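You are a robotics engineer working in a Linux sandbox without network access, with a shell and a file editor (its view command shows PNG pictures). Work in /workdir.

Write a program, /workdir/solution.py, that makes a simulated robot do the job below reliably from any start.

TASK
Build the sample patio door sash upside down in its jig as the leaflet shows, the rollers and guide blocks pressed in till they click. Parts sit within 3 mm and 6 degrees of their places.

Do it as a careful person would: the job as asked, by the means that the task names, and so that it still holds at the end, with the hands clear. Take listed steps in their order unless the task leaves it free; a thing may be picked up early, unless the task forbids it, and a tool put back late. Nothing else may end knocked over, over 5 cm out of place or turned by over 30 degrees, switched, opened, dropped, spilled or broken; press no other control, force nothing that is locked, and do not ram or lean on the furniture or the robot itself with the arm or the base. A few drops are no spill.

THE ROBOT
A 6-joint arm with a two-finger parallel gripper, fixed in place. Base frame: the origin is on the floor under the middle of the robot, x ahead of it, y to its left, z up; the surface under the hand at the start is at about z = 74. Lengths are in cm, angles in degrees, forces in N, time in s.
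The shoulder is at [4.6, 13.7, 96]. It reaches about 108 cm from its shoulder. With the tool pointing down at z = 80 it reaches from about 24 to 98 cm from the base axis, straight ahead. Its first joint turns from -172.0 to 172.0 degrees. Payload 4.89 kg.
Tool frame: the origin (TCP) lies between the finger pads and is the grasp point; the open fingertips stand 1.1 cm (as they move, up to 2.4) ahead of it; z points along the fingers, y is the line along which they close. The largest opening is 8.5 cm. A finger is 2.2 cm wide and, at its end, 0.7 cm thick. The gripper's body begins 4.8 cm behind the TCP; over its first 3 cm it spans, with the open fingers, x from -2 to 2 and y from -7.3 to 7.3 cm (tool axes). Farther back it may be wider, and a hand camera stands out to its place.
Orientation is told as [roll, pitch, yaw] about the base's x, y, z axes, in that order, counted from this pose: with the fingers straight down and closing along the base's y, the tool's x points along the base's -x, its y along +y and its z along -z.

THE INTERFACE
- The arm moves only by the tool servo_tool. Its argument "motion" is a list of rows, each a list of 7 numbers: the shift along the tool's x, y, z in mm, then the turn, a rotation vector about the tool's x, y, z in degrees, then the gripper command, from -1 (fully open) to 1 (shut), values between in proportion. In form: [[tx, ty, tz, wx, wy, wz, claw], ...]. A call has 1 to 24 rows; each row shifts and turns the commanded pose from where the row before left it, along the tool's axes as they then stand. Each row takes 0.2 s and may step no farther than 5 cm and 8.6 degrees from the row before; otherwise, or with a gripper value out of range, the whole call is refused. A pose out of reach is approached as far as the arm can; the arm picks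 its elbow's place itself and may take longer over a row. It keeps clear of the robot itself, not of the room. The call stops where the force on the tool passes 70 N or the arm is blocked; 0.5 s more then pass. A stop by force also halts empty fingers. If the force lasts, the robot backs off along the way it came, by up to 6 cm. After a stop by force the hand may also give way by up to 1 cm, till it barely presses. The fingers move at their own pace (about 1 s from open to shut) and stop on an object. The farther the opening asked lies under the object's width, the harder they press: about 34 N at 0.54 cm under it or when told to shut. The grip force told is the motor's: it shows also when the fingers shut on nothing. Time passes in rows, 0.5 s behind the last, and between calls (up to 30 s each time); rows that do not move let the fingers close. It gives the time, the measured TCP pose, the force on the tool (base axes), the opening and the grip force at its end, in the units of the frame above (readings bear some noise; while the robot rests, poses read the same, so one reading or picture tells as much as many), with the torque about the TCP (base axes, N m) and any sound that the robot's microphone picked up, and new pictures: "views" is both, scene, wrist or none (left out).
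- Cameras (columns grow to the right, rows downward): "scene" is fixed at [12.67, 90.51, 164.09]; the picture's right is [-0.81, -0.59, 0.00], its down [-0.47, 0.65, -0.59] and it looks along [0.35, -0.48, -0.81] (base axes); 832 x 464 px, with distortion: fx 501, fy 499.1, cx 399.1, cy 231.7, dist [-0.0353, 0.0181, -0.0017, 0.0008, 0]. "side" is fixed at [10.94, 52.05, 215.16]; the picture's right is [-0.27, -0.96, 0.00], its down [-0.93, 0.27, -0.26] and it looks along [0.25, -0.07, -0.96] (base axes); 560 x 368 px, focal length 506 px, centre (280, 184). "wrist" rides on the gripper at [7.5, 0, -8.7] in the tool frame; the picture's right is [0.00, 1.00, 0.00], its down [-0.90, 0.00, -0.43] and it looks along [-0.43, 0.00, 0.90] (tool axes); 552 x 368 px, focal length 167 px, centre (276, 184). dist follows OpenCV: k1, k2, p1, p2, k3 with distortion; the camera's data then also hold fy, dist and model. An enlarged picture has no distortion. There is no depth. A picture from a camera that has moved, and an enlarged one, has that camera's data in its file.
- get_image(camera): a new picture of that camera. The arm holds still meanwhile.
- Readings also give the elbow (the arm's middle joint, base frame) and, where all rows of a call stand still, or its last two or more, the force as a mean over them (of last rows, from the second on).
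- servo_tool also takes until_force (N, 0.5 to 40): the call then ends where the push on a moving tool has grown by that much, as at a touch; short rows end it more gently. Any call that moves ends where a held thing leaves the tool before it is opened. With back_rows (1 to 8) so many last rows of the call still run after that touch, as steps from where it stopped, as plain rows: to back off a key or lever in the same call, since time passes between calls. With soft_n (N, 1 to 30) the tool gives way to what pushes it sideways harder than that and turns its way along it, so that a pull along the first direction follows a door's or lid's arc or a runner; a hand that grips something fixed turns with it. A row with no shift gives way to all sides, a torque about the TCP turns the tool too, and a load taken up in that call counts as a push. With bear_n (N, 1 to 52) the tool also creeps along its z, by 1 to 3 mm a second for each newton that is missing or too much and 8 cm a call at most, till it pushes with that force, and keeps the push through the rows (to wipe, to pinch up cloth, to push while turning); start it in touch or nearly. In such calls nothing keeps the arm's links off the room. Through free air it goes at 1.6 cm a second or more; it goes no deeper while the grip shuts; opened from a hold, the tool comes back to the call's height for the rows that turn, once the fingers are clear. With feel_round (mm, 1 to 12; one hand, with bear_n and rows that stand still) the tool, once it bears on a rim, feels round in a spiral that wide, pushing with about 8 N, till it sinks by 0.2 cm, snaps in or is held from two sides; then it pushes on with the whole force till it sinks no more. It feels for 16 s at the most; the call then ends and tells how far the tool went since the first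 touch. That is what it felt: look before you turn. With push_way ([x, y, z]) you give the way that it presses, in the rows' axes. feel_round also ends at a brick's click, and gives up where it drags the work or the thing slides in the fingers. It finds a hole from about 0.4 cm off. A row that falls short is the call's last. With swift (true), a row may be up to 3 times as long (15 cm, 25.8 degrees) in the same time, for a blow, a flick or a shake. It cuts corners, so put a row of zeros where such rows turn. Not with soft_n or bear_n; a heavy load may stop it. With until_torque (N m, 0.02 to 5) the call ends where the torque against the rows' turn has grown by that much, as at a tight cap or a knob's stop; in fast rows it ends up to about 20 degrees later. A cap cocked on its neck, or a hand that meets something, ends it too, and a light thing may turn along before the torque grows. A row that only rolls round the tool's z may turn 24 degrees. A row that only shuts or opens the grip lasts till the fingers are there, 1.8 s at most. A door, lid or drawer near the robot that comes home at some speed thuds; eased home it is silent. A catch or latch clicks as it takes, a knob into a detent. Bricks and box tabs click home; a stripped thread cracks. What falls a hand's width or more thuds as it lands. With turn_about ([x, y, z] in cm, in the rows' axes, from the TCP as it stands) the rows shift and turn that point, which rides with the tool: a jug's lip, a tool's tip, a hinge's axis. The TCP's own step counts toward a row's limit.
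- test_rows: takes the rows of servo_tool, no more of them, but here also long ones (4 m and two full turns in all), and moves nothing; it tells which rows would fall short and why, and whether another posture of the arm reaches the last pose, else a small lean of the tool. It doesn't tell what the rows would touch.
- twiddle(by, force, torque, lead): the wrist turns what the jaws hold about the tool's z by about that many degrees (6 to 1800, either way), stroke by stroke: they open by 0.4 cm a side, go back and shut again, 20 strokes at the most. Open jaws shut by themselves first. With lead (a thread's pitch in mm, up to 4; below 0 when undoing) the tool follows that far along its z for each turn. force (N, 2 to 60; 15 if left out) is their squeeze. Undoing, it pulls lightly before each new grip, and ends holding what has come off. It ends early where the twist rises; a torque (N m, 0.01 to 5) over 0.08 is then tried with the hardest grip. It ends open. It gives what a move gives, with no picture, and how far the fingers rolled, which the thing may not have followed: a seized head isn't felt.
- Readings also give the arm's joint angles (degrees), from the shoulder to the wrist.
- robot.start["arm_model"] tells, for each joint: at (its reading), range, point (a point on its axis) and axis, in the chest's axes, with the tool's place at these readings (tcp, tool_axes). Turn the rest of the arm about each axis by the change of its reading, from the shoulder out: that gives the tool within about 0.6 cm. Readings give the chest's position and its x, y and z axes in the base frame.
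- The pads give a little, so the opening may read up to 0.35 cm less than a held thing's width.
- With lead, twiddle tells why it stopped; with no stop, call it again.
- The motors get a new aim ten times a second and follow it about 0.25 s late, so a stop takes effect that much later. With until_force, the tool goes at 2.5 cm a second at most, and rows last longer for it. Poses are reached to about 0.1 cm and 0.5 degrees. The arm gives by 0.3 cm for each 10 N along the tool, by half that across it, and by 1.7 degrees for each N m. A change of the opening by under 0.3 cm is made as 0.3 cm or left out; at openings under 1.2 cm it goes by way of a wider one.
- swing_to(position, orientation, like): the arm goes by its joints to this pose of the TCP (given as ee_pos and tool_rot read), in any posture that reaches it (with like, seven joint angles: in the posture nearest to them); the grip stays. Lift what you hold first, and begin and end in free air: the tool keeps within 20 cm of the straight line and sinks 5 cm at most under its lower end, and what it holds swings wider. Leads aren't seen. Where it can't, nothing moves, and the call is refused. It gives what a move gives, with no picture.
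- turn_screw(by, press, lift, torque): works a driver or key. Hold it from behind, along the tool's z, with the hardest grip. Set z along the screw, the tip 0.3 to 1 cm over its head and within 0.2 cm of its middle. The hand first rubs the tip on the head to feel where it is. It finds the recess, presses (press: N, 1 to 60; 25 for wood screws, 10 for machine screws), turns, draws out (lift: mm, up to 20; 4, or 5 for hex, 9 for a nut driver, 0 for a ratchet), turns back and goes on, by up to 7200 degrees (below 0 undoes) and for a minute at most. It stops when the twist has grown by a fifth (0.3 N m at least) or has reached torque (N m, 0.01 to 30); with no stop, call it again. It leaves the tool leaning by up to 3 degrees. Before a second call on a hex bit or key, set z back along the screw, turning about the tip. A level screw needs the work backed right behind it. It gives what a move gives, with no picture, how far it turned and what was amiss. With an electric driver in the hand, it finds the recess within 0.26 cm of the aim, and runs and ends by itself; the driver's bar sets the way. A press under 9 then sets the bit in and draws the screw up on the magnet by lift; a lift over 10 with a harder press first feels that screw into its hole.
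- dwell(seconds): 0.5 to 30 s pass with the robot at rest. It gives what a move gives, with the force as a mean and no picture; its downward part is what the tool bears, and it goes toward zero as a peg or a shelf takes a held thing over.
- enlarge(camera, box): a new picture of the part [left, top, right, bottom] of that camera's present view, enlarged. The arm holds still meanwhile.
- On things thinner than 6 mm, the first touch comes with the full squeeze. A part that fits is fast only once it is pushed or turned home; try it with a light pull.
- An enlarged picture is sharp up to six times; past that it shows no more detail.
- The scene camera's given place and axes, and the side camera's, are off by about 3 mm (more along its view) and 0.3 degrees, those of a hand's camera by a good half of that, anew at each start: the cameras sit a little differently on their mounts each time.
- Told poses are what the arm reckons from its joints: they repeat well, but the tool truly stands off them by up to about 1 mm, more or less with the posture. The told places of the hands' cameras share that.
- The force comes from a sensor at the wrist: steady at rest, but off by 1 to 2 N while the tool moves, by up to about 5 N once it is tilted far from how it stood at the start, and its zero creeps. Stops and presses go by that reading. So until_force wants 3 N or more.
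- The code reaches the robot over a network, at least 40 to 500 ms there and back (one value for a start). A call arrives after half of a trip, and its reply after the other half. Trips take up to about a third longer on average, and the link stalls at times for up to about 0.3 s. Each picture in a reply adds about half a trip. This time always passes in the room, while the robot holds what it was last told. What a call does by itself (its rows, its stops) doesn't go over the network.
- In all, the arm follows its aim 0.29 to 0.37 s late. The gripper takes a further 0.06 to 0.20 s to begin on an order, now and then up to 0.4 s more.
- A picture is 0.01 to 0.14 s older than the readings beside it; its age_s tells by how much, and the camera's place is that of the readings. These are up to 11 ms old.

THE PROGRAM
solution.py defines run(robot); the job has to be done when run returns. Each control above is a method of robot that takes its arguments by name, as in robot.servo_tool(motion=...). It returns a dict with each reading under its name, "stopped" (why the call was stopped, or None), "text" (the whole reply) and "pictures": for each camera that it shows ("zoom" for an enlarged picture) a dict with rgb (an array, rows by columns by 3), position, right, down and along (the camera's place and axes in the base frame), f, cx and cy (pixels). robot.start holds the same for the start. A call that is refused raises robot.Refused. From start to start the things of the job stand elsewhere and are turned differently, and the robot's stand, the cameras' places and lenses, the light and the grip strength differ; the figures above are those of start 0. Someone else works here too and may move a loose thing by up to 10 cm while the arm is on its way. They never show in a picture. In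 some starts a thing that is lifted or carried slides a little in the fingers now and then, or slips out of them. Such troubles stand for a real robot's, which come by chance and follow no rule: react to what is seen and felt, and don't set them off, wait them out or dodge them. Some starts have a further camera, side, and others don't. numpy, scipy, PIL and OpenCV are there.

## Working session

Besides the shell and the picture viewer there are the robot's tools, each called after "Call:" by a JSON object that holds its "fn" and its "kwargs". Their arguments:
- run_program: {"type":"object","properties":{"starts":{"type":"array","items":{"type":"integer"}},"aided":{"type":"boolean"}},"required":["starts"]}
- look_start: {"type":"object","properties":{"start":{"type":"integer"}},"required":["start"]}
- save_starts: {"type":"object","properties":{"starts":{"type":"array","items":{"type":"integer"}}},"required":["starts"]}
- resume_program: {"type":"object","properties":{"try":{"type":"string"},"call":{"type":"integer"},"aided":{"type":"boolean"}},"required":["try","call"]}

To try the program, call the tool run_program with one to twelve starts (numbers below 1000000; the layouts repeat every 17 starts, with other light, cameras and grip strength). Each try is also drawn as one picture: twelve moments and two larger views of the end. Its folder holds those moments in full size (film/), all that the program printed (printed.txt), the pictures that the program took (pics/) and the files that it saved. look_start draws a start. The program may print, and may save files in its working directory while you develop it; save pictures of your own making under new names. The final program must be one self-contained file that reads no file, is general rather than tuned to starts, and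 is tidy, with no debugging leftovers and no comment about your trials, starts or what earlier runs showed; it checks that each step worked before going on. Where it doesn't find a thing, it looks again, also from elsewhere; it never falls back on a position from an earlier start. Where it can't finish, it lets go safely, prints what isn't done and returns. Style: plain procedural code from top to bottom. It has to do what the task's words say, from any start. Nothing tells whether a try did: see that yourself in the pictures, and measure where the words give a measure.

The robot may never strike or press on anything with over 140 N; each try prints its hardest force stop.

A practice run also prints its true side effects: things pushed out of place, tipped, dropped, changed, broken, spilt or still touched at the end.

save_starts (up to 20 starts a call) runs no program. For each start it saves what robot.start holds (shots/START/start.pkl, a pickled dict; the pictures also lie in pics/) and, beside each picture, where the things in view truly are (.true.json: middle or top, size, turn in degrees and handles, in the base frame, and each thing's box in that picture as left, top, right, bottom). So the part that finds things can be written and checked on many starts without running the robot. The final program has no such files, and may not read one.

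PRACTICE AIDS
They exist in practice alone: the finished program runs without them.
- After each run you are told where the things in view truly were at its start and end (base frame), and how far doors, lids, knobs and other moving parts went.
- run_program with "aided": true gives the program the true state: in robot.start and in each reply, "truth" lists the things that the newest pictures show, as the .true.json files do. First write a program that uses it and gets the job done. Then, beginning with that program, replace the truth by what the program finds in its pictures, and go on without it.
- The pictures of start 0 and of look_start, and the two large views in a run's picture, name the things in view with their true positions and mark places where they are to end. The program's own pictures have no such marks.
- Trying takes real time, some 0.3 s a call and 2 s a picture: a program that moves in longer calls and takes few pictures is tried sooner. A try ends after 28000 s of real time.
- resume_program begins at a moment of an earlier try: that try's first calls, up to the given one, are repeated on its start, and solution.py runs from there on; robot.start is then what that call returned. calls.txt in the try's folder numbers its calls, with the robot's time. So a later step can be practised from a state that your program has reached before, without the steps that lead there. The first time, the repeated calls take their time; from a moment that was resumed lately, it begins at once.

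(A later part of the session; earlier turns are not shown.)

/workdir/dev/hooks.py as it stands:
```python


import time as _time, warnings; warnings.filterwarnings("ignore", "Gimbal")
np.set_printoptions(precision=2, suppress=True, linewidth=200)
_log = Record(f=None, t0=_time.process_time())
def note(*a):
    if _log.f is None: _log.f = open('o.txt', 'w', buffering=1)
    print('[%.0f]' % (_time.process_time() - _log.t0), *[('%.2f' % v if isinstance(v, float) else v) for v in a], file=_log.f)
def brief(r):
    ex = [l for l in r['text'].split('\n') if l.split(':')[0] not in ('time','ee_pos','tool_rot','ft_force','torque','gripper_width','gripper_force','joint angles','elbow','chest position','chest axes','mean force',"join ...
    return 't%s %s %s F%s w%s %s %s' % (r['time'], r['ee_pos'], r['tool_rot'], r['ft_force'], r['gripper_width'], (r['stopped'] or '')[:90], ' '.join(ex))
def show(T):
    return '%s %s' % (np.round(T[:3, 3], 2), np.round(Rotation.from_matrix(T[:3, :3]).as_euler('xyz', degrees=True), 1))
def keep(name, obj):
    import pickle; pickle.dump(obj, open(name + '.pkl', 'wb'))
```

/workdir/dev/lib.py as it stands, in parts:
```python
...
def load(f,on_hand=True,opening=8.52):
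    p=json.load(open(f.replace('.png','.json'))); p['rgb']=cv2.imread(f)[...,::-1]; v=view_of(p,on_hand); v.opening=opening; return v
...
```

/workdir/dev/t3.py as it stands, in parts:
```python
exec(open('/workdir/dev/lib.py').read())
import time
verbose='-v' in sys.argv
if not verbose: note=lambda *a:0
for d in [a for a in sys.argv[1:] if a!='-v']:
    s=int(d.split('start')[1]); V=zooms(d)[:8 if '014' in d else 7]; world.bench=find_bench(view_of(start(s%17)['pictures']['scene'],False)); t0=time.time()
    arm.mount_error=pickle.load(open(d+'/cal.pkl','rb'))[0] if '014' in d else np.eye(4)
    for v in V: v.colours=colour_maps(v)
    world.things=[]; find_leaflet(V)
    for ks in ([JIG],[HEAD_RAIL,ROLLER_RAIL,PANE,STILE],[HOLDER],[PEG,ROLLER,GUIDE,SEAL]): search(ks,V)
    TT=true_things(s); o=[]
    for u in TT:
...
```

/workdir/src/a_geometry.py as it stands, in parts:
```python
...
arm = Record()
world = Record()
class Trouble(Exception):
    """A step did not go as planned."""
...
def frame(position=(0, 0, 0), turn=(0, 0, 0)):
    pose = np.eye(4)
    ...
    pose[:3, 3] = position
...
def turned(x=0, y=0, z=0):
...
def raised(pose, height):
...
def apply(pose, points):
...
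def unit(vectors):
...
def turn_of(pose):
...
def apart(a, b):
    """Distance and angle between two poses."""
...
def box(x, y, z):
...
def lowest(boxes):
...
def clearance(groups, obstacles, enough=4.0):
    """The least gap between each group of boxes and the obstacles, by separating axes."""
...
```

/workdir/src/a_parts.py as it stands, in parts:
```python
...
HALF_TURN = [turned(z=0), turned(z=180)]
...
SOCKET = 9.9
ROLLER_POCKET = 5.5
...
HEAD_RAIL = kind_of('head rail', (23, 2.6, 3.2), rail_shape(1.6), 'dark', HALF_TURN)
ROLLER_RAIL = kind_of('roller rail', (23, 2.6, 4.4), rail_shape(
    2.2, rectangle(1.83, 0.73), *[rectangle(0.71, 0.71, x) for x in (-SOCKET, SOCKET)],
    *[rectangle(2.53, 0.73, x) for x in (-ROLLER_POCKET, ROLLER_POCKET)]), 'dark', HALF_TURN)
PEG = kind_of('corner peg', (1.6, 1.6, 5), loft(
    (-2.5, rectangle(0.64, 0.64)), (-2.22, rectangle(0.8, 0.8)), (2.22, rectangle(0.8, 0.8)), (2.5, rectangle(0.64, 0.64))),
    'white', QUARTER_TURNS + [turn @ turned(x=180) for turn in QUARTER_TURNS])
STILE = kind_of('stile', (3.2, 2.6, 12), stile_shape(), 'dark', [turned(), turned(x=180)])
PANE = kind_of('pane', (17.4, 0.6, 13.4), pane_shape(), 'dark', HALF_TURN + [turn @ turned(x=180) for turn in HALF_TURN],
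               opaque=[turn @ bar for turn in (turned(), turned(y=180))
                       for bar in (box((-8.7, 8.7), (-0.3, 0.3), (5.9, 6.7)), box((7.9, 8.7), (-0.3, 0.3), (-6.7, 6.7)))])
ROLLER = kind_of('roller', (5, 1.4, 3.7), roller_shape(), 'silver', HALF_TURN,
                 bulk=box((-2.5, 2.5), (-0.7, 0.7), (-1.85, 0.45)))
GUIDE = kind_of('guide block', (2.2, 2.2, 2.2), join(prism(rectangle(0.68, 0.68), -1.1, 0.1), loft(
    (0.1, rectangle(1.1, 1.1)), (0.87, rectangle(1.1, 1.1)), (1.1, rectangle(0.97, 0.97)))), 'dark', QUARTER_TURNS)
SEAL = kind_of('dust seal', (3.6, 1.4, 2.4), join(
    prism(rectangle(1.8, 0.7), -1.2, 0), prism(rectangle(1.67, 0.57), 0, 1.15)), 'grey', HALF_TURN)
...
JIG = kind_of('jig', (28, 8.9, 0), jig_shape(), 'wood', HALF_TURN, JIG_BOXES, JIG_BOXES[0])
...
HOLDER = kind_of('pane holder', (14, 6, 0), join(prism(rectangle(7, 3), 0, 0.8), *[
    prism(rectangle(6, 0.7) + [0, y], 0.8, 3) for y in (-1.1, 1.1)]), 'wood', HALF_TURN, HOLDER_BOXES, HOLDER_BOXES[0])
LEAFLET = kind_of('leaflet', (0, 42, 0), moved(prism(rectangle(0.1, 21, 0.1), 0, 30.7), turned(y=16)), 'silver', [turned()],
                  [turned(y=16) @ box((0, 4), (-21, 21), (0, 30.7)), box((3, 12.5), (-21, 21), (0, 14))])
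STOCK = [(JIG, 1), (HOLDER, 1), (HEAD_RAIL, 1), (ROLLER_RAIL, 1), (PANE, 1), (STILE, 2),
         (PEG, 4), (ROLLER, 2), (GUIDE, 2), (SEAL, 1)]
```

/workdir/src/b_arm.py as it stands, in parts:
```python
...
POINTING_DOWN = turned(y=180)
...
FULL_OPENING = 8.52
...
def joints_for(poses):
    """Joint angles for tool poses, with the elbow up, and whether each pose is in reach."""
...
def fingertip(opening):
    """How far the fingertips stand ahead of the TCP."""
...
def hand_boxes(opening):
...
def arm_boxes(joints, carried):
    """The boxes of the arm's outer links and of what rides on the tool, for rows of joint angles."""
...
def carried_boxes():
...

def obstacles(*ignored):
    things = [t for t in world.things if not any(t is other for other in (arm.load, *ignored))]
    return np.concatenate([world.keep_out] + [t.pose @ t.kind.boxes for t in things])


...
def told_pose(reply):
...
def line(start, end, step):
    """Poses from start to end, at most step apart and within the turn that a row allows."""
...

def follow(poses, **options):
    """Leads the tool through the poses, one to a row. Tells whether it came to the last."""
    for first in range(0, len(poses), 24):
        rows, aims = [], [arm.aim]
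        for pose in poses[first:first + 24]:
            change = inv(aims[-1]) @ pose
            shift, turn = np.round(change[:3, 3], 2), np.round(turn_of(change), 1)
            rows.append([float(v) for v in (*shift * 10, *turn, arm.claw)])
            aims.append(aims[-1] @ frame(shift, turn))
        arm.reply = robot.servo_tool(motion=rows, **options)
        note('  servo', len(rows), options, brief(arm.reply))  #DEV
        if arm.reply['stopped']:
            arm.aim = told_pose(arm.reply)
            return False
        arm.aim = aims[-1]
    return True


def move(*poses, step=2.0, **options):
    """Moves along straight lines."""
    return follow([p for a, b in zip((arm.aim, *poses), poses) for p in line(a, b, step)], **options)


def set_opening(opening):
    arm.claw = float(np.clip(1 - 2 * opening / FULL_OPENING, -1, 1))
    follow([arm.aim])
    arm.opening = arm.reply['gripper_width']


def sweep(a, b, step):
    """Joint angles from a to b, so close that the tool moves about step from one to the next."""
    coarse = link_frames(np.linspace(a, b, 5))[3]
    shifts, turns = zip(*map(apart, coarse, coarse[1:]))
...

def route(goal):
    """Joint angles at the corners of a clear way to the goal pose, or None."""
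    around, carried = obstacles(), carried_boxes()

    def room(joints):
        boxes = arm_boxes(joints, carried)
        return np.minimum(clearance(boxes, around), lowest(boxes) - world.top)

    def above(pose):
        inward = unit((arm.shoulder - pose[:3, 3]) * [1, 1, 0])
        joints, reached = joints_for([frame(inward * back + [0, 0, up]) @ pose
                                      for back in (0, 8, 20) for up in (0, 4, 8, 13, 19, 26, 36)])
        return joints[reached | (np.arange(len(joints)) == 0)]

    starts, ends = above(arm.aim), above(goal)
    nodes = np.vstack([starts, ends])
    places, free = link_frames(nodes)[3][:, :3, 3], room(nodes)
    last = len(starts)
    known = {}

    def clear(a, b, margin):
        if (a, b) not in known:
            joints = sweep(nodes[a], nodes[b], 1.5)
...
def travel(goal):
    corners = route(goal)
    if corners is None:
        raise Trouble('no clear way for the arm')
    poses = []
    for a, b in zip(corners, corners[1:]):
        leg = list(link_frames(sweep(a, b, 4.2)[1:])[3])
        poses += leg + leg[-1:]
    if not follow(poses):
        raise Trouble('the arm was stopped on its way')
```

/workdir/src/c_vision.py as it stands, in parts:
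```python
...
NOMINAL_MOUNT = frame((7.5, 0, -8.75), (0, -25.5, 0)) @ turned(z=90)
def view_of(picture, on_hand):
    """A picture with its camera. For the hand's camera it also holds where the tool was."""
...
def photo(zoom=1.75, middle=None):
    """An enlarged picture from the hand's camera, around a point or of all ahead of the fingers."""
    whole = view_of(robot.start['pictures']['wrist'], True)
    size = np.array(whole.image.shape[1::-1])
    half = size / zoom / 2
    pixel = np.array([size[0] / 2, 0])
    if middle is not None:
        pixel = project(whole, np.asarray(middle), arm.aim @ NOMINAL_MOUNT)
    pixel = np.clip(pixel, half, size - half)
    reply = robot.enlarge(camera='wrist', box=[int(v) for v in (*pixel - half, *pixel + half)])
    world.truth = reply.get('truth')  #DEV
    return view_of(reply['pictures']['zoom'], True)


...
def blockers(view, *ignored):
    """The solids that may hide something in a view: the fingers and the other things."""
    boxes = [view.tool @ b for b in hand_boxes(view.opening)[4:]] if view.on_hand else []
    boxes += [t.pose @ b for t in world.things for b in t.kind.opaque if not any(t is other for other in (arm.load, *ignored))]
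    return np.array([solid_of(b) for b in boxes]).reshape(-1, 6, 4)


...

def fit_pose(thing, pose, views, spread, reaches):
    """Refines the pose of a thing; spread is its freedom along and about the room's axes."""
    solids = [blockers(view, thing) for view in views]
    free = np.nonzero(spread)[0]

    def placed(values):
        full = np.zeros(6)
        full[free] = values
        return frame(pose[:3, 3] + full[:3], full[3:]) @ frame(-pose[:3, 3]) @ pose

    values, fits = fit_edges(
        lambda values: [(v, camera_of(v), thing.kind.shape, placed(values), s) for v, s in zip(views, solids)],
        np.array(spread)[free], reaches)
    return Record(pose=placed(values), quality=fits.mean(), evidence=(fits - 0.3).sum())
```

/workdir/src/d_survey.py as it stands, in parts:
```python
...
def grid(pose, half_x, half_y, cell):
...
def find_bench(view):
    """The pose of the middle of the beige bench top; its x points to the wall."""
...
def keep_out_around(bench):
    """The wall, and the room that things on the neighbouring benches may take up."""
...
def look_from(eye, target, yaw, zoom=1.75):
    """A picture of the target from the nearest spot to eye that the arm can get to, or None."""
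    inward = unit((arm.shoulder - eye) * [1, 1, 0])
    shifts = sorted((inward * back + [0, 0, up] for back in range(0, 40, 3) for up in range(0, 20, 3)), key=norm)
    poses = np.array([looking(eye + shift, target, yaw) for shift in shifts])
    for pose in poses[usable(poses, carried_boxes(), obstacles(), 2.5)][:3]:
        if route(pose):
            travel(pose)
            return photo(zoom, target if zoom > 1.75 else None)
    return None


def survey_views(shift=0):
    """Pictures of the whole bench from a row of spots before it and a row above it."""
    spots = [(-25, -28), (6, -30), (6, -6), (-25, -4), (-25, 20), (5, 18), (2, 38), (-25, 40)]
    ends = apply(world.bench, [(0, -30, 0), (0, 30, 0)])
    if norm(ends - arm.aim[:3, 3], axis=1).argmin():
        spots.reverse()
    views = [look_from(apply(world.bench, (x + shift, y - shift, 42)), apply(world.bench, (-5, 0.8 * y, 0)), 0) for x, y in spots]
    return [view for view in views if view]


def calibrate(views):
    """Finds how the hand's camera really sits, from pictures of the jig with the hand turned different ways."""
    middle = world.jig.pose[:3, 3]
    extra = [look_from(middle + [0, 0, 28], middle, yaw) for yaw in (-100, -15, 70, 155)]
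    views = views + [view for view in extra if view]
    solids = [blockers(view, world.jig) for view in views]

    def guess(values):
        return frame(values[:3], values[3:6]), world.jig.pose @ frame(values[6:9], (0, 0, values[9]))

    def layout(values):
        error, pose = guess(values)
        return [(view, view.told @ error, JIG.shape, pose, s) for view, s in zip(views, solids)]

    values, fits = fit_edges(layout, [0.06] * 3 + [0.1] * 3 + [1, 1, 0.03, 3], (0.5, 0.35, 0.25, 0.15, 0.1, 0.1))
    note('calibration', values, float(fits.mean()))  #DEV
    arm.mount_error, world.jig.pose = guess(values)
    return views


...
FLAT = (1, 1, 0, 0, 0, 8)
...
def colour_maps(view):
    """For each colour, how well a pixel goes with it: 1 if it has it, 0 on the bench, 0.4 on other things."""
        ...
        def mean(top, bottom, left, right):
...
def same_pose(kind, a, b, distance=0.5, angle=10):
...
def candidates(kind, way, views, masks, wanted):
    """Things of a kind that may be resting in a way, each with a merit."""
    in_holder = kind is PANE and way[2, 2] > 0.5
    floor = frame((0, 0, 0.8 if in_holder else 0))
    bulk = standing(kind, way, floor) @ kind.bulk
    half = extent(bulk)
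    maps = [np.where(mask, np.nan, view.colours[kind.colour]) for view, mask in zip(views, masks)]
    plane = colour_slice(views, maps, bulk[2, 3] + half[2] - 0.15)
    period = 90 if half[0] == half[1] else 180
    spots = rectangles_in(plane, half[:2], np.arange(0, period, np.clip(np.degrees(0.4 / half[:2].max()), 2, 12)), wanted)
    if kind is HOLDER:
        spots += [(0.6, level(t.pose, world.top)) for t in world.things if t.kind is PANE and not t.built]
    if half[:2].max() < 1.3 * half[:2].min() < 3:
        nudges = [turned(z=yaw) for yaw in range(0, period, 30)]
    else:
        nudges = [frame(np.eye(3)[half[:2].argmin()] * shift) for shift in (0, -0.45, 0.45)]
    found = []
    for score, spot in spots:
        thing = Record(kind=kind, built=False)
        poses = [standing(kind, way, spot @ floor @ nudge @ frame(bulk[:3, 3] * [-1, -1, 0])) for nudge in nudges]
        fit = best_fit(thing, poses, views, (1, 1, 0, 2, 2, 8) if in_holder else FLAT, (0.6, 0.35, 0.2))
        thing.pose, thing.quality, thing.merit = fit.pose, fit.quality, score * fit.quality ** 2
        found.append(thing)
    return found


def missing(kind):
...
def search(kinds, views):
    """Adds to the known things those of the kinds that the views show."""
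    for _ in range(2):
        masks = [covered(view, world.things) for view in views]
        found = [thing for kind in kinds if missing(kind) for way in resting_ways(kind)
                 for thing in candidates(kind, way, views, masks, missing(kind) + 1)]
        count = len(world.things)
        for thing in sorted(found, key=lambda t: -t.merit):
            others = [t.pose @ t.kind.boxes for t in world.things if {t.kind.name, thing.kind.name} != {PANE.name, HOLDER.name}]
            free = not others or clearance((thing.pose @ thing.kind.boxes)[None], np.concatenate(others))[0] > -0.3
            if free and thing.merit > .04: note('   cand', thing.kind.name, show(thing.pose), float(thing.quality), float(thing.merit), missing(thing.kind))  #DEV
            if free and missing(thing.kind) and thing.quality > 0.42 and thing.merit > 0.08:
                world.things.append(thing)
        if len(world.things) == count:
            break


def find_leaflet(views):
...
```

```bash
cd /workdir
python3 - <<'E'
p='src/b_arm.py'; s=open(p).read()
a=s.index('def follow'); b=s.index('def move(')
s=s[:a]+'''def follow(poses, **options):
    """Leads the tool through the poses, one to a row. Tells whether it came to the last."""
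    for first in range(0, len(poses), 24):
        rows, aims = [], [arm.aim]
        for pose in poses[first:first + 24]:
            change = inv(aims[-1]) @ pose
            shift, turn = np.round(change[:3, 3], 2), np.round(turn_of(change), 1)
            rows.append([float(v) for v in (*shift * 10, *turn, arm.claw)])
            aims.append(aims[-1] @ frame(shift, turn))
        arm.reply = robot.servo_tool(motion=rows, **options)
        note('  servo', len(rows), options or '', brief(arm.reply))  #DEV
        arm.opening, arm.aim = arm.reply['gripper_width'], aims[-1]
        told = told_pose(arm.reply)
        if arm.reply['stopped']:
            passed = [pose for a, b in zip(aims, aims[1:]) for pose in [a, *line(a, b, 0.1)]]
            arm.aim = min(passed, key=lambda pose: norm(pose[:3, 3] - told[:3, 3]))
        if np.any(np.array(apart(arm.aim, told)) > (1.5, 3)) or 'soft_n' in options or 'bear_n' in options:
            arm.aim = told
        if arm.load and arm.opening < 0.3:
            world.things = [thing for thing in world.things if thing is not arm.load]
            name, arm.load = arm.load.kind.name, None
            raise Trouble(f'the {name} slipped out of the fingers')
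        if arm.reply['stopped']:
            return False
    return True


'''+s[b:]
s=s.replace('''    follow([arm.aim])
    arm.opening = arm.reply['gripper_width']
''','''    follow([arm.aim])


def settle(pose):
    """Goes to a pose with a last step that is large enough for the arm to follow it exactly."""
    return move(raised(pose, 0.35) @ turned(z=1.5), pose, pose)
''')
s=s.replace('''def route(goal):
    """Joint angles at the corners of a clear way to the goal pose, or None."""
    around, carried = obstacles(), carried_boxes()

''','''def route(start, goal, carried, around):
    """Joint angles at the corners of a clear way between two tool poses, or None."""
''')
s=s.replace("above(arm.aim), above(goal)","above(start), above(goal)")
s=s.replace("    corners = route(goal)\n","    corners = route(arm.aim, goal, carried_boxes(), obstacles())\n")
s=s.replace('''def obstacles(*ignored):
    things = [t for t in world.things if not any(t is other for other in (arm.load, *ignored))]
    return np.concatenate([world.keep_out] + [t.pose @ t.kind.boxes for t in things])
''','''def others(*ignored):
    return [thing for thing in world.things if not any(thing is other for other in ignored)]


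def obstacles(*ignored):
    return np.concatenate([world.keep_out] + [t.pose @ t.kind.boxes for t in others(arm.load, *ignored)])
''')
s=s.replace("world.things = [thing for thing in world.things if thing is not arm.load]","world.things = others(arm.load)")
open(p,'w').write(s)

p='src/c_vision.py'; s=open(p).read()
s=s.replace("    boxes += [t.pose @ b for t in world.things for b in t.kind.opaque if not any(t is other for other in (arm.load, *ignored))]","    boxes += [t.pose @ b for t in others(*ignored) for b in t.kind.opaque]")
s=s.replace('''def fit_pose(thing, pose, views, spread, reaches):
    """Refines the pose of a thing; spread is its freedom along and about the room's axes."""
''','''def fit_pose(thing, pose, views, spread, reaches, pivot=None):
    """Refines the pose of a thing; spread is its freedom along and about the axes of the pivot or the room."""
    pivot = frame(pose[:3, 3]) if pivot is None else pivot
''')
s=s.replace("return frame(pose[:3, 3] + full[:3], full[3:]) @ frame(-pose[:3, 3]) @ pose","return pivot @ frame(full[:3], full[3:]) @ inv(pivot) @ pose")
s=s.replace("evidence=(fits - 0.3).sum())","evidence=(fits - 0.3).sum(), count=len(fits))")
s=s.replace('''    return view_of(reply['pictures']['zoom'], True)
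''','''    view = view_of(reply['pictures']['zoom'], True)
    if arm.load:
        arm.load.pose = view.tool @ arm.hold
    return view
''')
open(p,'w').write(s)

p='src/d_survey.py'; s=open(p).read()
s=s.replace("        if route(pose):","        if route(arm.aim, pose, carried_boxes(), obstacles()):")
s=s.replace("    return [view for view in views if view]\n","    views = [view for view in views if view]\n    for view in views:\n        view.colours = colour_maps(view)\n    return views\n",1)
s=s.replace("    arm.mount_error, world.jig.pose = guess(values)\n    return views\n","    arm.mount_error, world.jig.pose = guess(values)\n")
s=s.replace("thing.pose, thing.quality, thing.merit = fit.pose, fit.quality, score * fit.quality ** 2","thing.pose, thing.quality, thing.merit, thing.views = fit.pose, fit.quality, score * fit.quality ** 2, views")
s=s.replace("            others = [t.pose","            taken = [t.pose").replace("free = not others or clearance((thing.pose @ thing.kind.boxes)[None], np.concatenate(others))[0] > -0.3","free = clearance((thing.pose @ thing.kind.boxes)[None], np.concatenate(taken))[0] > -0.3")
open(p,'w').write(s)
E
cat > src/e_grasp.py <<'E'


# ---------------------------------------------------------------- choosing a grip

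def handles_of(kind):
    """The blocks of a part that the pads can pinch, and spots on it to aim them at."""
    if kind is ROLLER:
        return [kind.bulk, box((-1.2, 1.2), (-0.42, 0.42), (0.45, 1.7))], [(0, 0, z) for z in (-0.7, 0, 1.2)]
    if kind is GUIDE:
        return [box((-1.1, 1.1), (-1.1, 1.1), (0.1, 0.9)), box((-0.68, 0.68), (-0.68, 0.68), (-1.1, 0.1))], [(0, 0, 0.5)]
    if kind is SEAL:
        return [box((-1.8, 1.8), (-0.7, 0.7), (-1.2, 0)), box((-1.67, 1.67), (-0.57, 0.57), (0, 1))], [(0, 0, -0.6), (0, 0, 0.6)]
    ends = np.array([-1, 1]) * (kind.half[2] - 1)
    if kind is PANE:
        return [kind.bulk], [(x, 0, 0.9 * z) for x in (-6, -3, 0, 3, 6) for z in ends] + [(-7.2, 0, 0), (7.2, 0, 0)]
    if kind in (HEAD_RAIL, ROLLER_RAIL):
        return [kind.bulk], [(x, 0, z) for x in (-3, 0, 3) for z in ends]
    return [kind.bulk], [(0, 0, z) for z in (*ends, *ends / 2, 0)]


def grips_of(kind):
    """The ways to hold a part: tool poses in its frame, with width, middle of the contact and a cost."""
    blocks, spots = handles_of(kind)
    pad = grid(frame((0, 0, -1.8), (90, 0, 0)), 1.1, 1.8, 0.2).reshape(-1, 3)
    grips = []
    for axis, across in enumerate((turned(z=90), turned(), turned(x=90))):
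        if kind.half[axis] > 3 or (axis == 2 and kind not in (HEAD_RAIL, ROLLER_RAIL)):
            continue
        for spot, angle, depth in itertools.product(spots, range(0, 360, 15), (-0.3, 0, 0.3, 0.6, 0.9, 1.2)):
            tips = frame(spot * (1 - np.eye(3)[axis])) @ across @ turned(y=angle) @ frame((0, 0, depth))
            points = apply(tips, pad)
            widths = np.max([(np.abs(np.delete(apply(inv(b), points), axis, 1)) < 1).all(1) * 2 * b[axis, axis] for b in blocks], 0)
            touching = points[widths > max(widths.max() - 0.05, 0)]
            area = 0.04 * len(touching)
            tool = tips @ frame((0, 0, -fingertip(widths.max())))
            if area > 0.7 and clearance((tool @ hand_boxes(widths.max())[:4])[None], kind.boxes)[0] > 1:
                grips += [(tool @ turn, widths.max(), touching.mean(0), 2.5 / area + 0.1 * widths.max()) for turn in HALF_TURN]
    tools, widths, contacts, costs = map(np.array, zip(*grips))
    return Record(tools=tools, widths=widths, contacts=contacts, costs=costs)


def standoff(kind, pose, tool, width):
    """The tool drawn back along its fingers till they are clear of a part."""
    rise = (pose[2, 3] + np.abs(pose[2, :3]) @ kind.half + 2.5) - (tool[..., 2, 3] + fingertip(width) * tool[..., 2, 2])
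    back = tool.copy()
    back[..., :3, 3] -= tool[..., :3, 2] * np.clip(rise / np.maximum(-tool[..., 2, 2], 0.5), 4, 9)[..., None]
    return back


def grip_costs(thing, pose, grips, rise, play):
    """What speaks against each grip on a part at a pose: lean, tight room, leverage and a poor view.

    rise is how far the part goes straight up from there, play how much wider the fingers open.
    """
    tools = pose @ grips.tools
    lean = np.degrees(np.arccos(np.clip(-tools[:, 2, 2], -1, 1)))
    sight = unit(pose[:3, 3] - (tools @ NOMINAL_MOUNT)[:, :3, 3])
    costs = (lean / 30) ** 1.5 + 1.2 * (1 + sight[:, 2]) + 0.6 * norm((grips.contacts @ pose[:3, :3].T)[:, :2], axis=1)
    costs[lean > 77] = np.inf
    exact = [t for t in others(thing) if t.built or t.kind is HOLDER]
    tight, loose = np.concatenate([t.pose @ t.kind.boxes for t in exact]), obstacles(thing, *exact)
    back = standoff(thing.kind, pose, tools, grips.widths)
    middle = tools.copy()
    middle[:, :3, 3] = (tools + back)[:, :3, 3] / 2
    widths, which = np.unique(grips.widths, return_inverse=True)
    gaps = np.full((2, len(tools)), 1.5)
    for poses, extra in ((tools, 0), (tools, play), (middle, play), (back, play), (frame((0, 0, rise)) @ tools, 0)):
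        joints, reached = joints_for(poses)
        costs[~reached] = np.inf
        left = np.isfinite(costs)
        boxes = arm_boxes(joints[left], np.array([hand_boxes(min(w + extra, FULL_OPENING)) for w in widths])[which[left]])
        gaps[:, left] = np.minimum(gaps[:, left], [np.minimum(clearance(boxes, tight, 1.5), lowest(boxes) - world.top),
                                                   clearance(boxes, loose, 1.5)])
        costs[(gaps[0] < 0.13) | (gaps[1] < 0.2)] = np.inf
        costs[left] += 0.02 * np.maximum(35 - joints[left, 2], 0)
    return costs + 3 * np.maximum(0.4 - gaps[0], 0) + 2 * (1.5 - gaps[1]) ** 2


def some_of(grips, chosen):
    return Record(**{name: values[chosen] for name, values in vars(grips).items()})


def transfers(thing, pose, goals):
    """Ways to take a part from a pose to one of the goals, best first. A goal is (pose, rise, cost)."""
    options = []
    for play in (2.0, 1.0):
        costs = thing.kind.grips.costs + grip_costs(thing, pose, thing.kind.grips, lift_of(thing), play) + 2 * (2 - play)
        chosen = np.nonzero(np.isfinite(costs))[0]
        options += [(costs[k], k, play) for k in chosen]
    if not options:
        return []
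    taking, chosen, plays = map(np.array, zip(*options))
    chosen, first = np.unique(chosen[np.argsort(taking)], return_index=True)
    taking, plays = np.sort(taking)[first], plays[np.argsort(taking)][first]
    grips = some_of(thing.kind.grips, chosen)
    before = joints_for(pose @ grips.tools)[0]
    plans = []
    for goal, rise, extra in goals:
        swing = np.abs(joints_for(goal @ grips.tools)[0] - before).max(1) + np.abs(before - joints_for(arm.aim)[0]).max(1)
        costs = taking + grip_costs(thing, goal, grips, rise, 1.2) + extra + 0.002 * swing
        plans += [Record(cost=costs[k], grip=some_of(grips, k), play=plays[k], goal=goal, rise=rise)
                  for k in np.argsort(costs)[:4] if np.isfinite(costs[k])]
    return sorted(plans, key=lambda plan: plan.cost)


def lift_of(thing):
    return 3.0 if thing.kind is PANE else 1.5


def first_with_a_way(thing, plans):
    """The first plan for which the arm has a clear way to the part, and with it to the goal."""
    for plan in plans[:12]:
        tool, width = plan.grip.tools, plan.grip.widths
        loaded = np.concatenate([hand_boxes(width), inv(tool) @ thing.kind.boxes])
        if (route(arm.aim, standoff(thing.kind, thing.pose, thing.pose @ tool, width), hand_boxes(min(width + plan.play, FULL_OPENING)), obstacles())
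                and route(raised(thing.pose, lift_of(thing)) @ tool, raised(plan.goal, plan.rise) @ tool, loaded, obstacles(thing))):
            return plan
    return None
E
cat > src/f_task.py <<'E'


# ---------------------------------------------------------------- handling parts

def survey(shift=0):
    """Looks over the bench, forgets the loose things that have gone and finds those that are missing."""
    views = survey_views(shift)
    for thing in world.things:
        if not thing.built and thing.kind is not LEAFLET:
            fit = fit_pose(thing, thing.pose, views, FLAT, (0.3, 0.2))
            thing.pose, thing.quality, thing.views = fit.pose, fit.quality, views
    world.things = [t for t in world.things if t.built or t.kind is LEAFLET or t.quality > 0.5]
    search_all(views)


def search_all(views):
    for kinds in ([HEAD_RAIL, ROLLER_RAIL, PANE, STILE], [HOLDER], [PEG, ROLLER, GUIDE, SEAL]):
        search(kinds, views)


def pick(thing, plan):
    grip = plan.grip
    set_opening(grip.widths + plan.play)
    travel(standoff(thing.kind, thing.pose, thing.pose @ grip.tools, grip.widths))
    settle(arm.aim)
    view = photo()
    arm.aim = view.tool
    fit = fit_pose(thing, thing.pose, [view], FLAT, (0.4, 0.25, 0.15))
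    note('look', thing.kind.name, show(fit.pose), float(fit.quality), 'shift', np.array(apart(fit.pose, thing.pose)), versus(thing, fit.pose))  #DEV
    if fit.quality < 0.45 or not same_pose(thing.kind, fit.pose, thing.pose, 0.7, 12):
        raise Trouble(f'the {thing.kind.name} is not where it was')
    thing.pose = fit.pose
    tool = thing.pose @ grip.tools
    if not (settle(standoff(thing.kind, thing.pose, tool, grip.widths)) and move(tool, step=0.5, until_force=8)):
        raise Trouble(f'the fingers met something on their way to the {thing.kind.name}')
    set_opening(0)
    if abs(arm.opening - grip.widths) > 0.35:
        raise Trouble(f'the fingers did not get the {thing.kind.name}')
    arm.load, arm.hold, arm.contact = thing, inv(grip.tools), apply(inv(grip.tools), grip.contacts)
    if not move(raised(arm.aim, lift_of(thing)), step=0.75):
        raise Trouble(f'the {thing.kind.name} did not come up')


def measure_hold(view):
    """Finds how the part lies in the fingers now."""
    pivot = view.tool @ frame(arm.contact)
    fit = fit_pose(arm.load, arm.load.pose, [view], (0.1, 0.01, 0.05, 0.1, 0.5, 0.1), (0.4, 0.25, 0.12, 0.08), pivot)
    change = inv(pivot) @ fit.pose @ inv(arm.load.pose) @ pivot
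    note('hold', change[:3, 3], turn_of(change), float(fit.quality), fit.count, versus(arm.load, fit.pose))  #DEV
    arm.load.pose, arm.hold = fit.pose, inv(view.tool) @ fit.pose


# ---------------------------------------------------------------- the steps of the leaflet

def step_of(name, kind, place, bases, depth, yaw=0):
    """place is the part's middle in the jig, bases what it goes into or onto, and depth how far."""
    return Record(name=name, kind=kind, place=frame(place, (0, 0, yaw)), bases=bases, depth=depth)


STEPS = [
    step_of('head rail', HEAD_RAIL, (0, 0, 2.4), ['jig'], 1.65),
    step_of('first lower peg', PEG, (-SOCKET, 0, 4), ['head rail'], 2.5),
    step_of('second lower peg', PEG, (SOCKET, 0, 4), ['head rail'], 2.5),
    step_of('first stile', STILE, (-SOCKET, 0, 10), ['head rail'], 2.5),
    step_of('second stile', STILE, (SOCKET, 0, 10), ['head rail'], 2.5, 180),
    step_of('pane', PANE, (0, 0, 10), ['first stile', 'second stile'], 12.7),
    step_of('first upper peg', PEG, (-SOCKET, 0, 16), ['first stile'], 2.5),
    step_of('second upper peg', PEG, (SOCKET, 0, 16), ['second stile'], 2.5),
    step_of('roller rail', ROLLER_RAIL, (0, 0, 18.2), ['first stile', 'second stile'], 2.5),
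    step_of('first roller', ROLLER, (-ROLLER_POCKET, 0, 19.95), ['roller rail'], 2.3),
    step_of('second roller', ROLLER, (ROLLER_POCKET, 0, 19.95), ['roller rail'], 2.3),
    step_of('first guide block', GUIDE, (-SOCKET, 0, 20.3), ['roller rail'], 1.2),
    step_of('second guide block', GUIDE, (SOCKET, 0, 20.3), ['roller rail'], 1.2),
    step_of('dust seal', SEAL, (0, 0, 20.4), ['roller rail'], 1.2),
]


def goal_of(step):
    """Where a part belongs, going by where the things that take it really stand."""
    bases = [world.built[name] for name in step.bases]
    if len(bases) == 1:
        return bases[0].pose @ inv(bases[0].place) @ step.place
    ends = np.array([base.pose[:3, 3] for base in bases])
    yaw = np.degrees(np.arctan2(*(ends[1] - ends[0])[1::-1]))
    return frame(ends.mean(0) + [0, 0, step.place[2, 3] - bases[0].place[2, 3]], (0, 0, yaw))


def goals_of(step):
    """The goal in all its equal turns; a small part may also be let go when it is partly in."""
    shorts = [0] if step.kind not in (ROLLER, GUIDE, SEAL) else np.arange(0, step.depth - 0.55, 0.3)
    return [(raised(goal_of(step), short) @ turn, step.depth - short + 1, 1.5 * short)
            for turn in step.kind.alike for short in shorts]


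def line_up(step, turn, height):
    """Measures the held part and what takes it, and brings the part over its place. Gives the tool's pose there."""
    settle(arm.aim)
    view = photo()
    arm.aim = view.tool
    measure_hold(view)
    for base in (world.built[name] for name in step.bases):
        fit = fit_pose(base, base.pose, [view], (0.03, 0.03, 0, 0, 0, 0.1), (0.25, 0.12, 0.08))
        note('base', base.kind.name, (fit.pose - base.pose)[:3, 3], apart(fit.pose, base.pose)[1], float(fit.quality), fit.count, versus(base, fit.pose))  #DEV
        if fit.quality > 0.4:
            base.pose = fit.pose
    seat = goal_of(step) @ turn @ inv(arm.hold)
    settle(raised(seat, height))
    return seat
E
cat >> dev/hooks.py <<'E'
_TN={'head rail':'head rail','corner peg':'corner peg','stile':'sash stile','pane':'acrylic pane','roller rail':'roller rail','dust seal':'dust seal','roller':'sash roller','guide block':'guide block','pane holder':'pane holder'}
def versus(thing, pose):
    c = [t for t in (getattr(world, 'truth', None) or []) if t['name'] == _TN.get(thing.kind.name)]
    if not c: return ''
    t = min(c, key=lambda t: norm(t['centre'] - pose[:3, 3]))
    return 'ERR %s yaw %.1f/%s tilt %.1f/%s' % (np.round(pose[:3, 3] - t['centre'], 2), np.degrees(np.arctan2(pose[1, 0], pose[0, 0])), t['yaw'], np.degrees(np.arccos(min(1, abs(pose[2, 2])))), t['tilt'])
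E
cat > dev/m_common.py <<'E'
def begin(the_robot):
    global robot
    robot=the_robot; st=robot.start
    arm.reply=st; arm.claw=-1.; arm.opening=8.52; arm.load=None; arm.mount_error=np.eye(4); arm.shoulder=np.array([6,0,96.])
    arm.aim=view_of(st['pictures']['wrist'],True).tool
    world.top=74.; world.scene_error=np.eye(4); world.things=[]
    world.bench=find_bench(view_of(st['pictures']['scene'],False))
    world.keep_out=np.concatenate([keep_out_around(world.bench),world.bench@np.array([box((9,24),(-5,42),(0,15)),box((13,24),(-5,42),(0,31)),box((-24,24),(-42,42),(0,15))])])
    V=survey_views(); find_leaflet(V); search([JIG],V)
    world.jig=world.things[-1]; world.jig.built=True; world.jig.place=np.eye(4); world.built={'jig':world.jig}
    calibrate(V); world.top=world.jig.pose[2,3]; world.bench[2,3]=world.top
    search_all(V); world.keep_out=keep_out_around(world.bench)
    for kind,_ in STOCK[2:]: kind.grips=grips_of(kind)
    note('grips',[len(k.grips.tools) for k,_ in STOCK[2:]])
def simple_step(step,force=12):
    plans=sorted(((t,first_with_a_way(t,transfers(t,t.pose,goals_of(step)))) for t in world.things if t.kind is step.kind and not t.built),key=lambda p:p[1].cost if p[1] else 99)
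    thing,plan=plans[0]
    note('STEP',step.name,[p and round(p.cost,2) for _,p in plans],'pick',show(thing.pose@plan.grip.tools),'place',show(plan.goal@plan.grip.tools),plan.grip.widths)
    pick(thing,plan)
    travel(raised(plan.goal,plan.rise)@plan.grip.tools)
    turn=min(step.kind.alike,key=lambda t:apart(goal_of(step)@t,plan.goal)[1]); short=plan.goal[2,3]-goal_of(step)[2,3]
    seat=line_up(step,turn,step.depth+.5)
    return thing,plan,turn,short,seat
def finish_step(step,thing,plan,turn):
    arm.load=None; set_opening(plan.grip.widths+1.2); thing.pose=goal_of(step); thing.place=step.place; thing.built=True; world.built[step.name]=thing
    move(standoff(thing.kind,thing.pose,arm.aim,plan.grip.widths)); v=photo()
    fit=fit_pose(thing,thing.pose,[v],(.05,.05,.1,.3,.3,.5),(.4,.25,.12,.08)); note('placed',(fit.pose-thing.pose)[:3,3],turn_of(inv(thing.pose)@fit.pose),float(fit.quality),fit.count,versus(thing,fit.pose))
    thing.pose=fit_pose(thing,thing.pose,[v],(.05,.05,0,0,0,.5),(.3,.12,.08)).pose
E
cat > dev/m_a.py <<'E'
def run(the_robot):
    begin(the_robot)
    for step in STEPS:
        for k in range(3):
            try:
                thing,plan,turn,short,seat=simple_step(step); break
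            except Trouble as e:
                note('TROUBLE',e); set_opening(6); move(raised(arm.aim,4)); survey()
        move(raised(seat,short-.3),step=.5 if step.kind is PANE else .25,until_force=10)
        miss=arm.reply['ee_pos'][2]-seat[2,3]; note('MISS',miss,'short',short)
        if miss>step.depth-.4: return
        finish_step(step,thing,plan,turn)
        if step.kind in (ROLLER,GUIDE,SEAL):
            set_opening(0); top=thing.pose@frame((0,0,step.kind.half[2]+fingertip(0)))@POINTING_DOWN
            P=np.array([raised(top,3)@t for t in HALF_TURN]); top=raised(P[np.abs(joints_for(P)[0][:,5]-joints_for(arm.aim)[0][0,5]).argmin()],-3)
            thing.pose=raised(thing.pose,short)
            travel(raised(top,short+2)); thing.pose=raised(thing.pose,-short)
            for f in (4,10,15):
                move(raised(top,-2),step=.15,until_force=f); note('PRESS',arm.reply['ee_pos'][2]-top[2,3])
            move(raised(top,5)); v=photo(); note('pressed',versus(thing,thing.pose))
E
python3 dev/build.py dev/m_common.py dev/m_a.py
```

```text
solution.py 1181 lines
```

Call:
{"fn": "run_program", "kwargs": {"starts": [0], "aided": true}}

```text
start 0: the program crashed; ended at 385 s after 192 calls; force stops 0; side effects: none; picture: runs/015_start0/film.png
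truly, at the start (base frame, cm): head rail middle [46.0, 69.7, 75.6], turned -92.0 degrees; corner peg middle [51.1, 71.7, 76.5], turned 2.0 degrees; corner peg middle [50.3, 53.8, 76.5], turned 32.0 degrees; corner peg middle [41.0, 56.9, 76.5], turned -129.0 degrees; corner peg middle [64.7, 80.7, 76.5], turned 114.0 degrees; sash stile middle [62.5, 19.0, 80.0], turned -43.0 degrees; sash stile middle [67.4, 34.1, 80.0], turned 73.0 degrees; acrylic pane middle [57.2, 67.4, 81.5], turned -90.0 degrees; roller rail middle [43.3, 39.2, 76.2], turned -97.0 degrees; dust seal middle [43.3, 3.6, 75.2], turned -63.0 degrees; sash roller middle [48.5, 21.9, 74.7], turned -135.0 degrees; guide block middle [64.1, 24.6, 75.1], turned 112.0 degrees; sash roller middle [78.2, 35.8, 74.7], turned -90.0 degrees; guide block middle [49.2, 15.1, 75.1], turned 136.0 degrees; oil bottle middle [67.0, -4.3, 78.9], turned -90.0 degrees; track brush middle [63.7, -10.3, 78.3], turned -90.0 degrees
truly, at the end (base frame, cm): head rail middle [58.5, 42.5, 76.4], turned -90.0 degrees; corner peg middle [58.5, 32.6, 89.9], turned 0.0 degrees; corner peg middle [58.6, 52.4, 77.9], turned 0.0 degrees; corner peg middle [58.5, 32.7, 77.9], turned 180.0 degrees; corner peg middle [58.6, 52.4, 89.9], turned 0.0 degrees; sash stile middle [58.6, 52.4, 84.0], turned -90.0 degrees; sash stile middle [58.5, 32.7, 84.0], turned 90.0 degrees; acrylic pane middle [58.6, 42.5, 83.9], turned -90.0 degrees; roller rail middle [58.6, 42.5, 92.2], turned -90.0 degrees; dust seal middle [43.3, 3.6, 75.2], turned -63.0 degrees; sash roller middle [48.5, 21.9, 74.7], turned -135.0 degrees; guide block middle [64.1, 24.6, 75.1], turned 112.0 degrees; sash roller middle [78.2, 35.8, 74.7], turned -90.0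 degrees; guide block middle [49.2, 15.1, 75.1], turned 136.0 degrees; leaflet middle [76.4, 61.9, 88.7], turned -90.0 degrees; pane holder middle [57.4, 67.4, 75.5], turned -90.0 degrees
Traceback (most recent call last):
  File "solution.py", line 1167, in run
    thing,plan,turn,short,seat=simple_step(step); break
                               ~~~~~~~~~~~^^^^^^
  File "solution.py", line 1149, in simple_step
    note('STEP',step.name,[p and round(p.cost,2) for _,p in plans],'pick',show(thing.pose@plan.grip.tools),'place',show(plan.goal@plan.grip.tools),plan.grip.widths)
                                                                                          ^^^^^^^^^
AttributeError: 'NoneType' object has no attribute 'grip'
```

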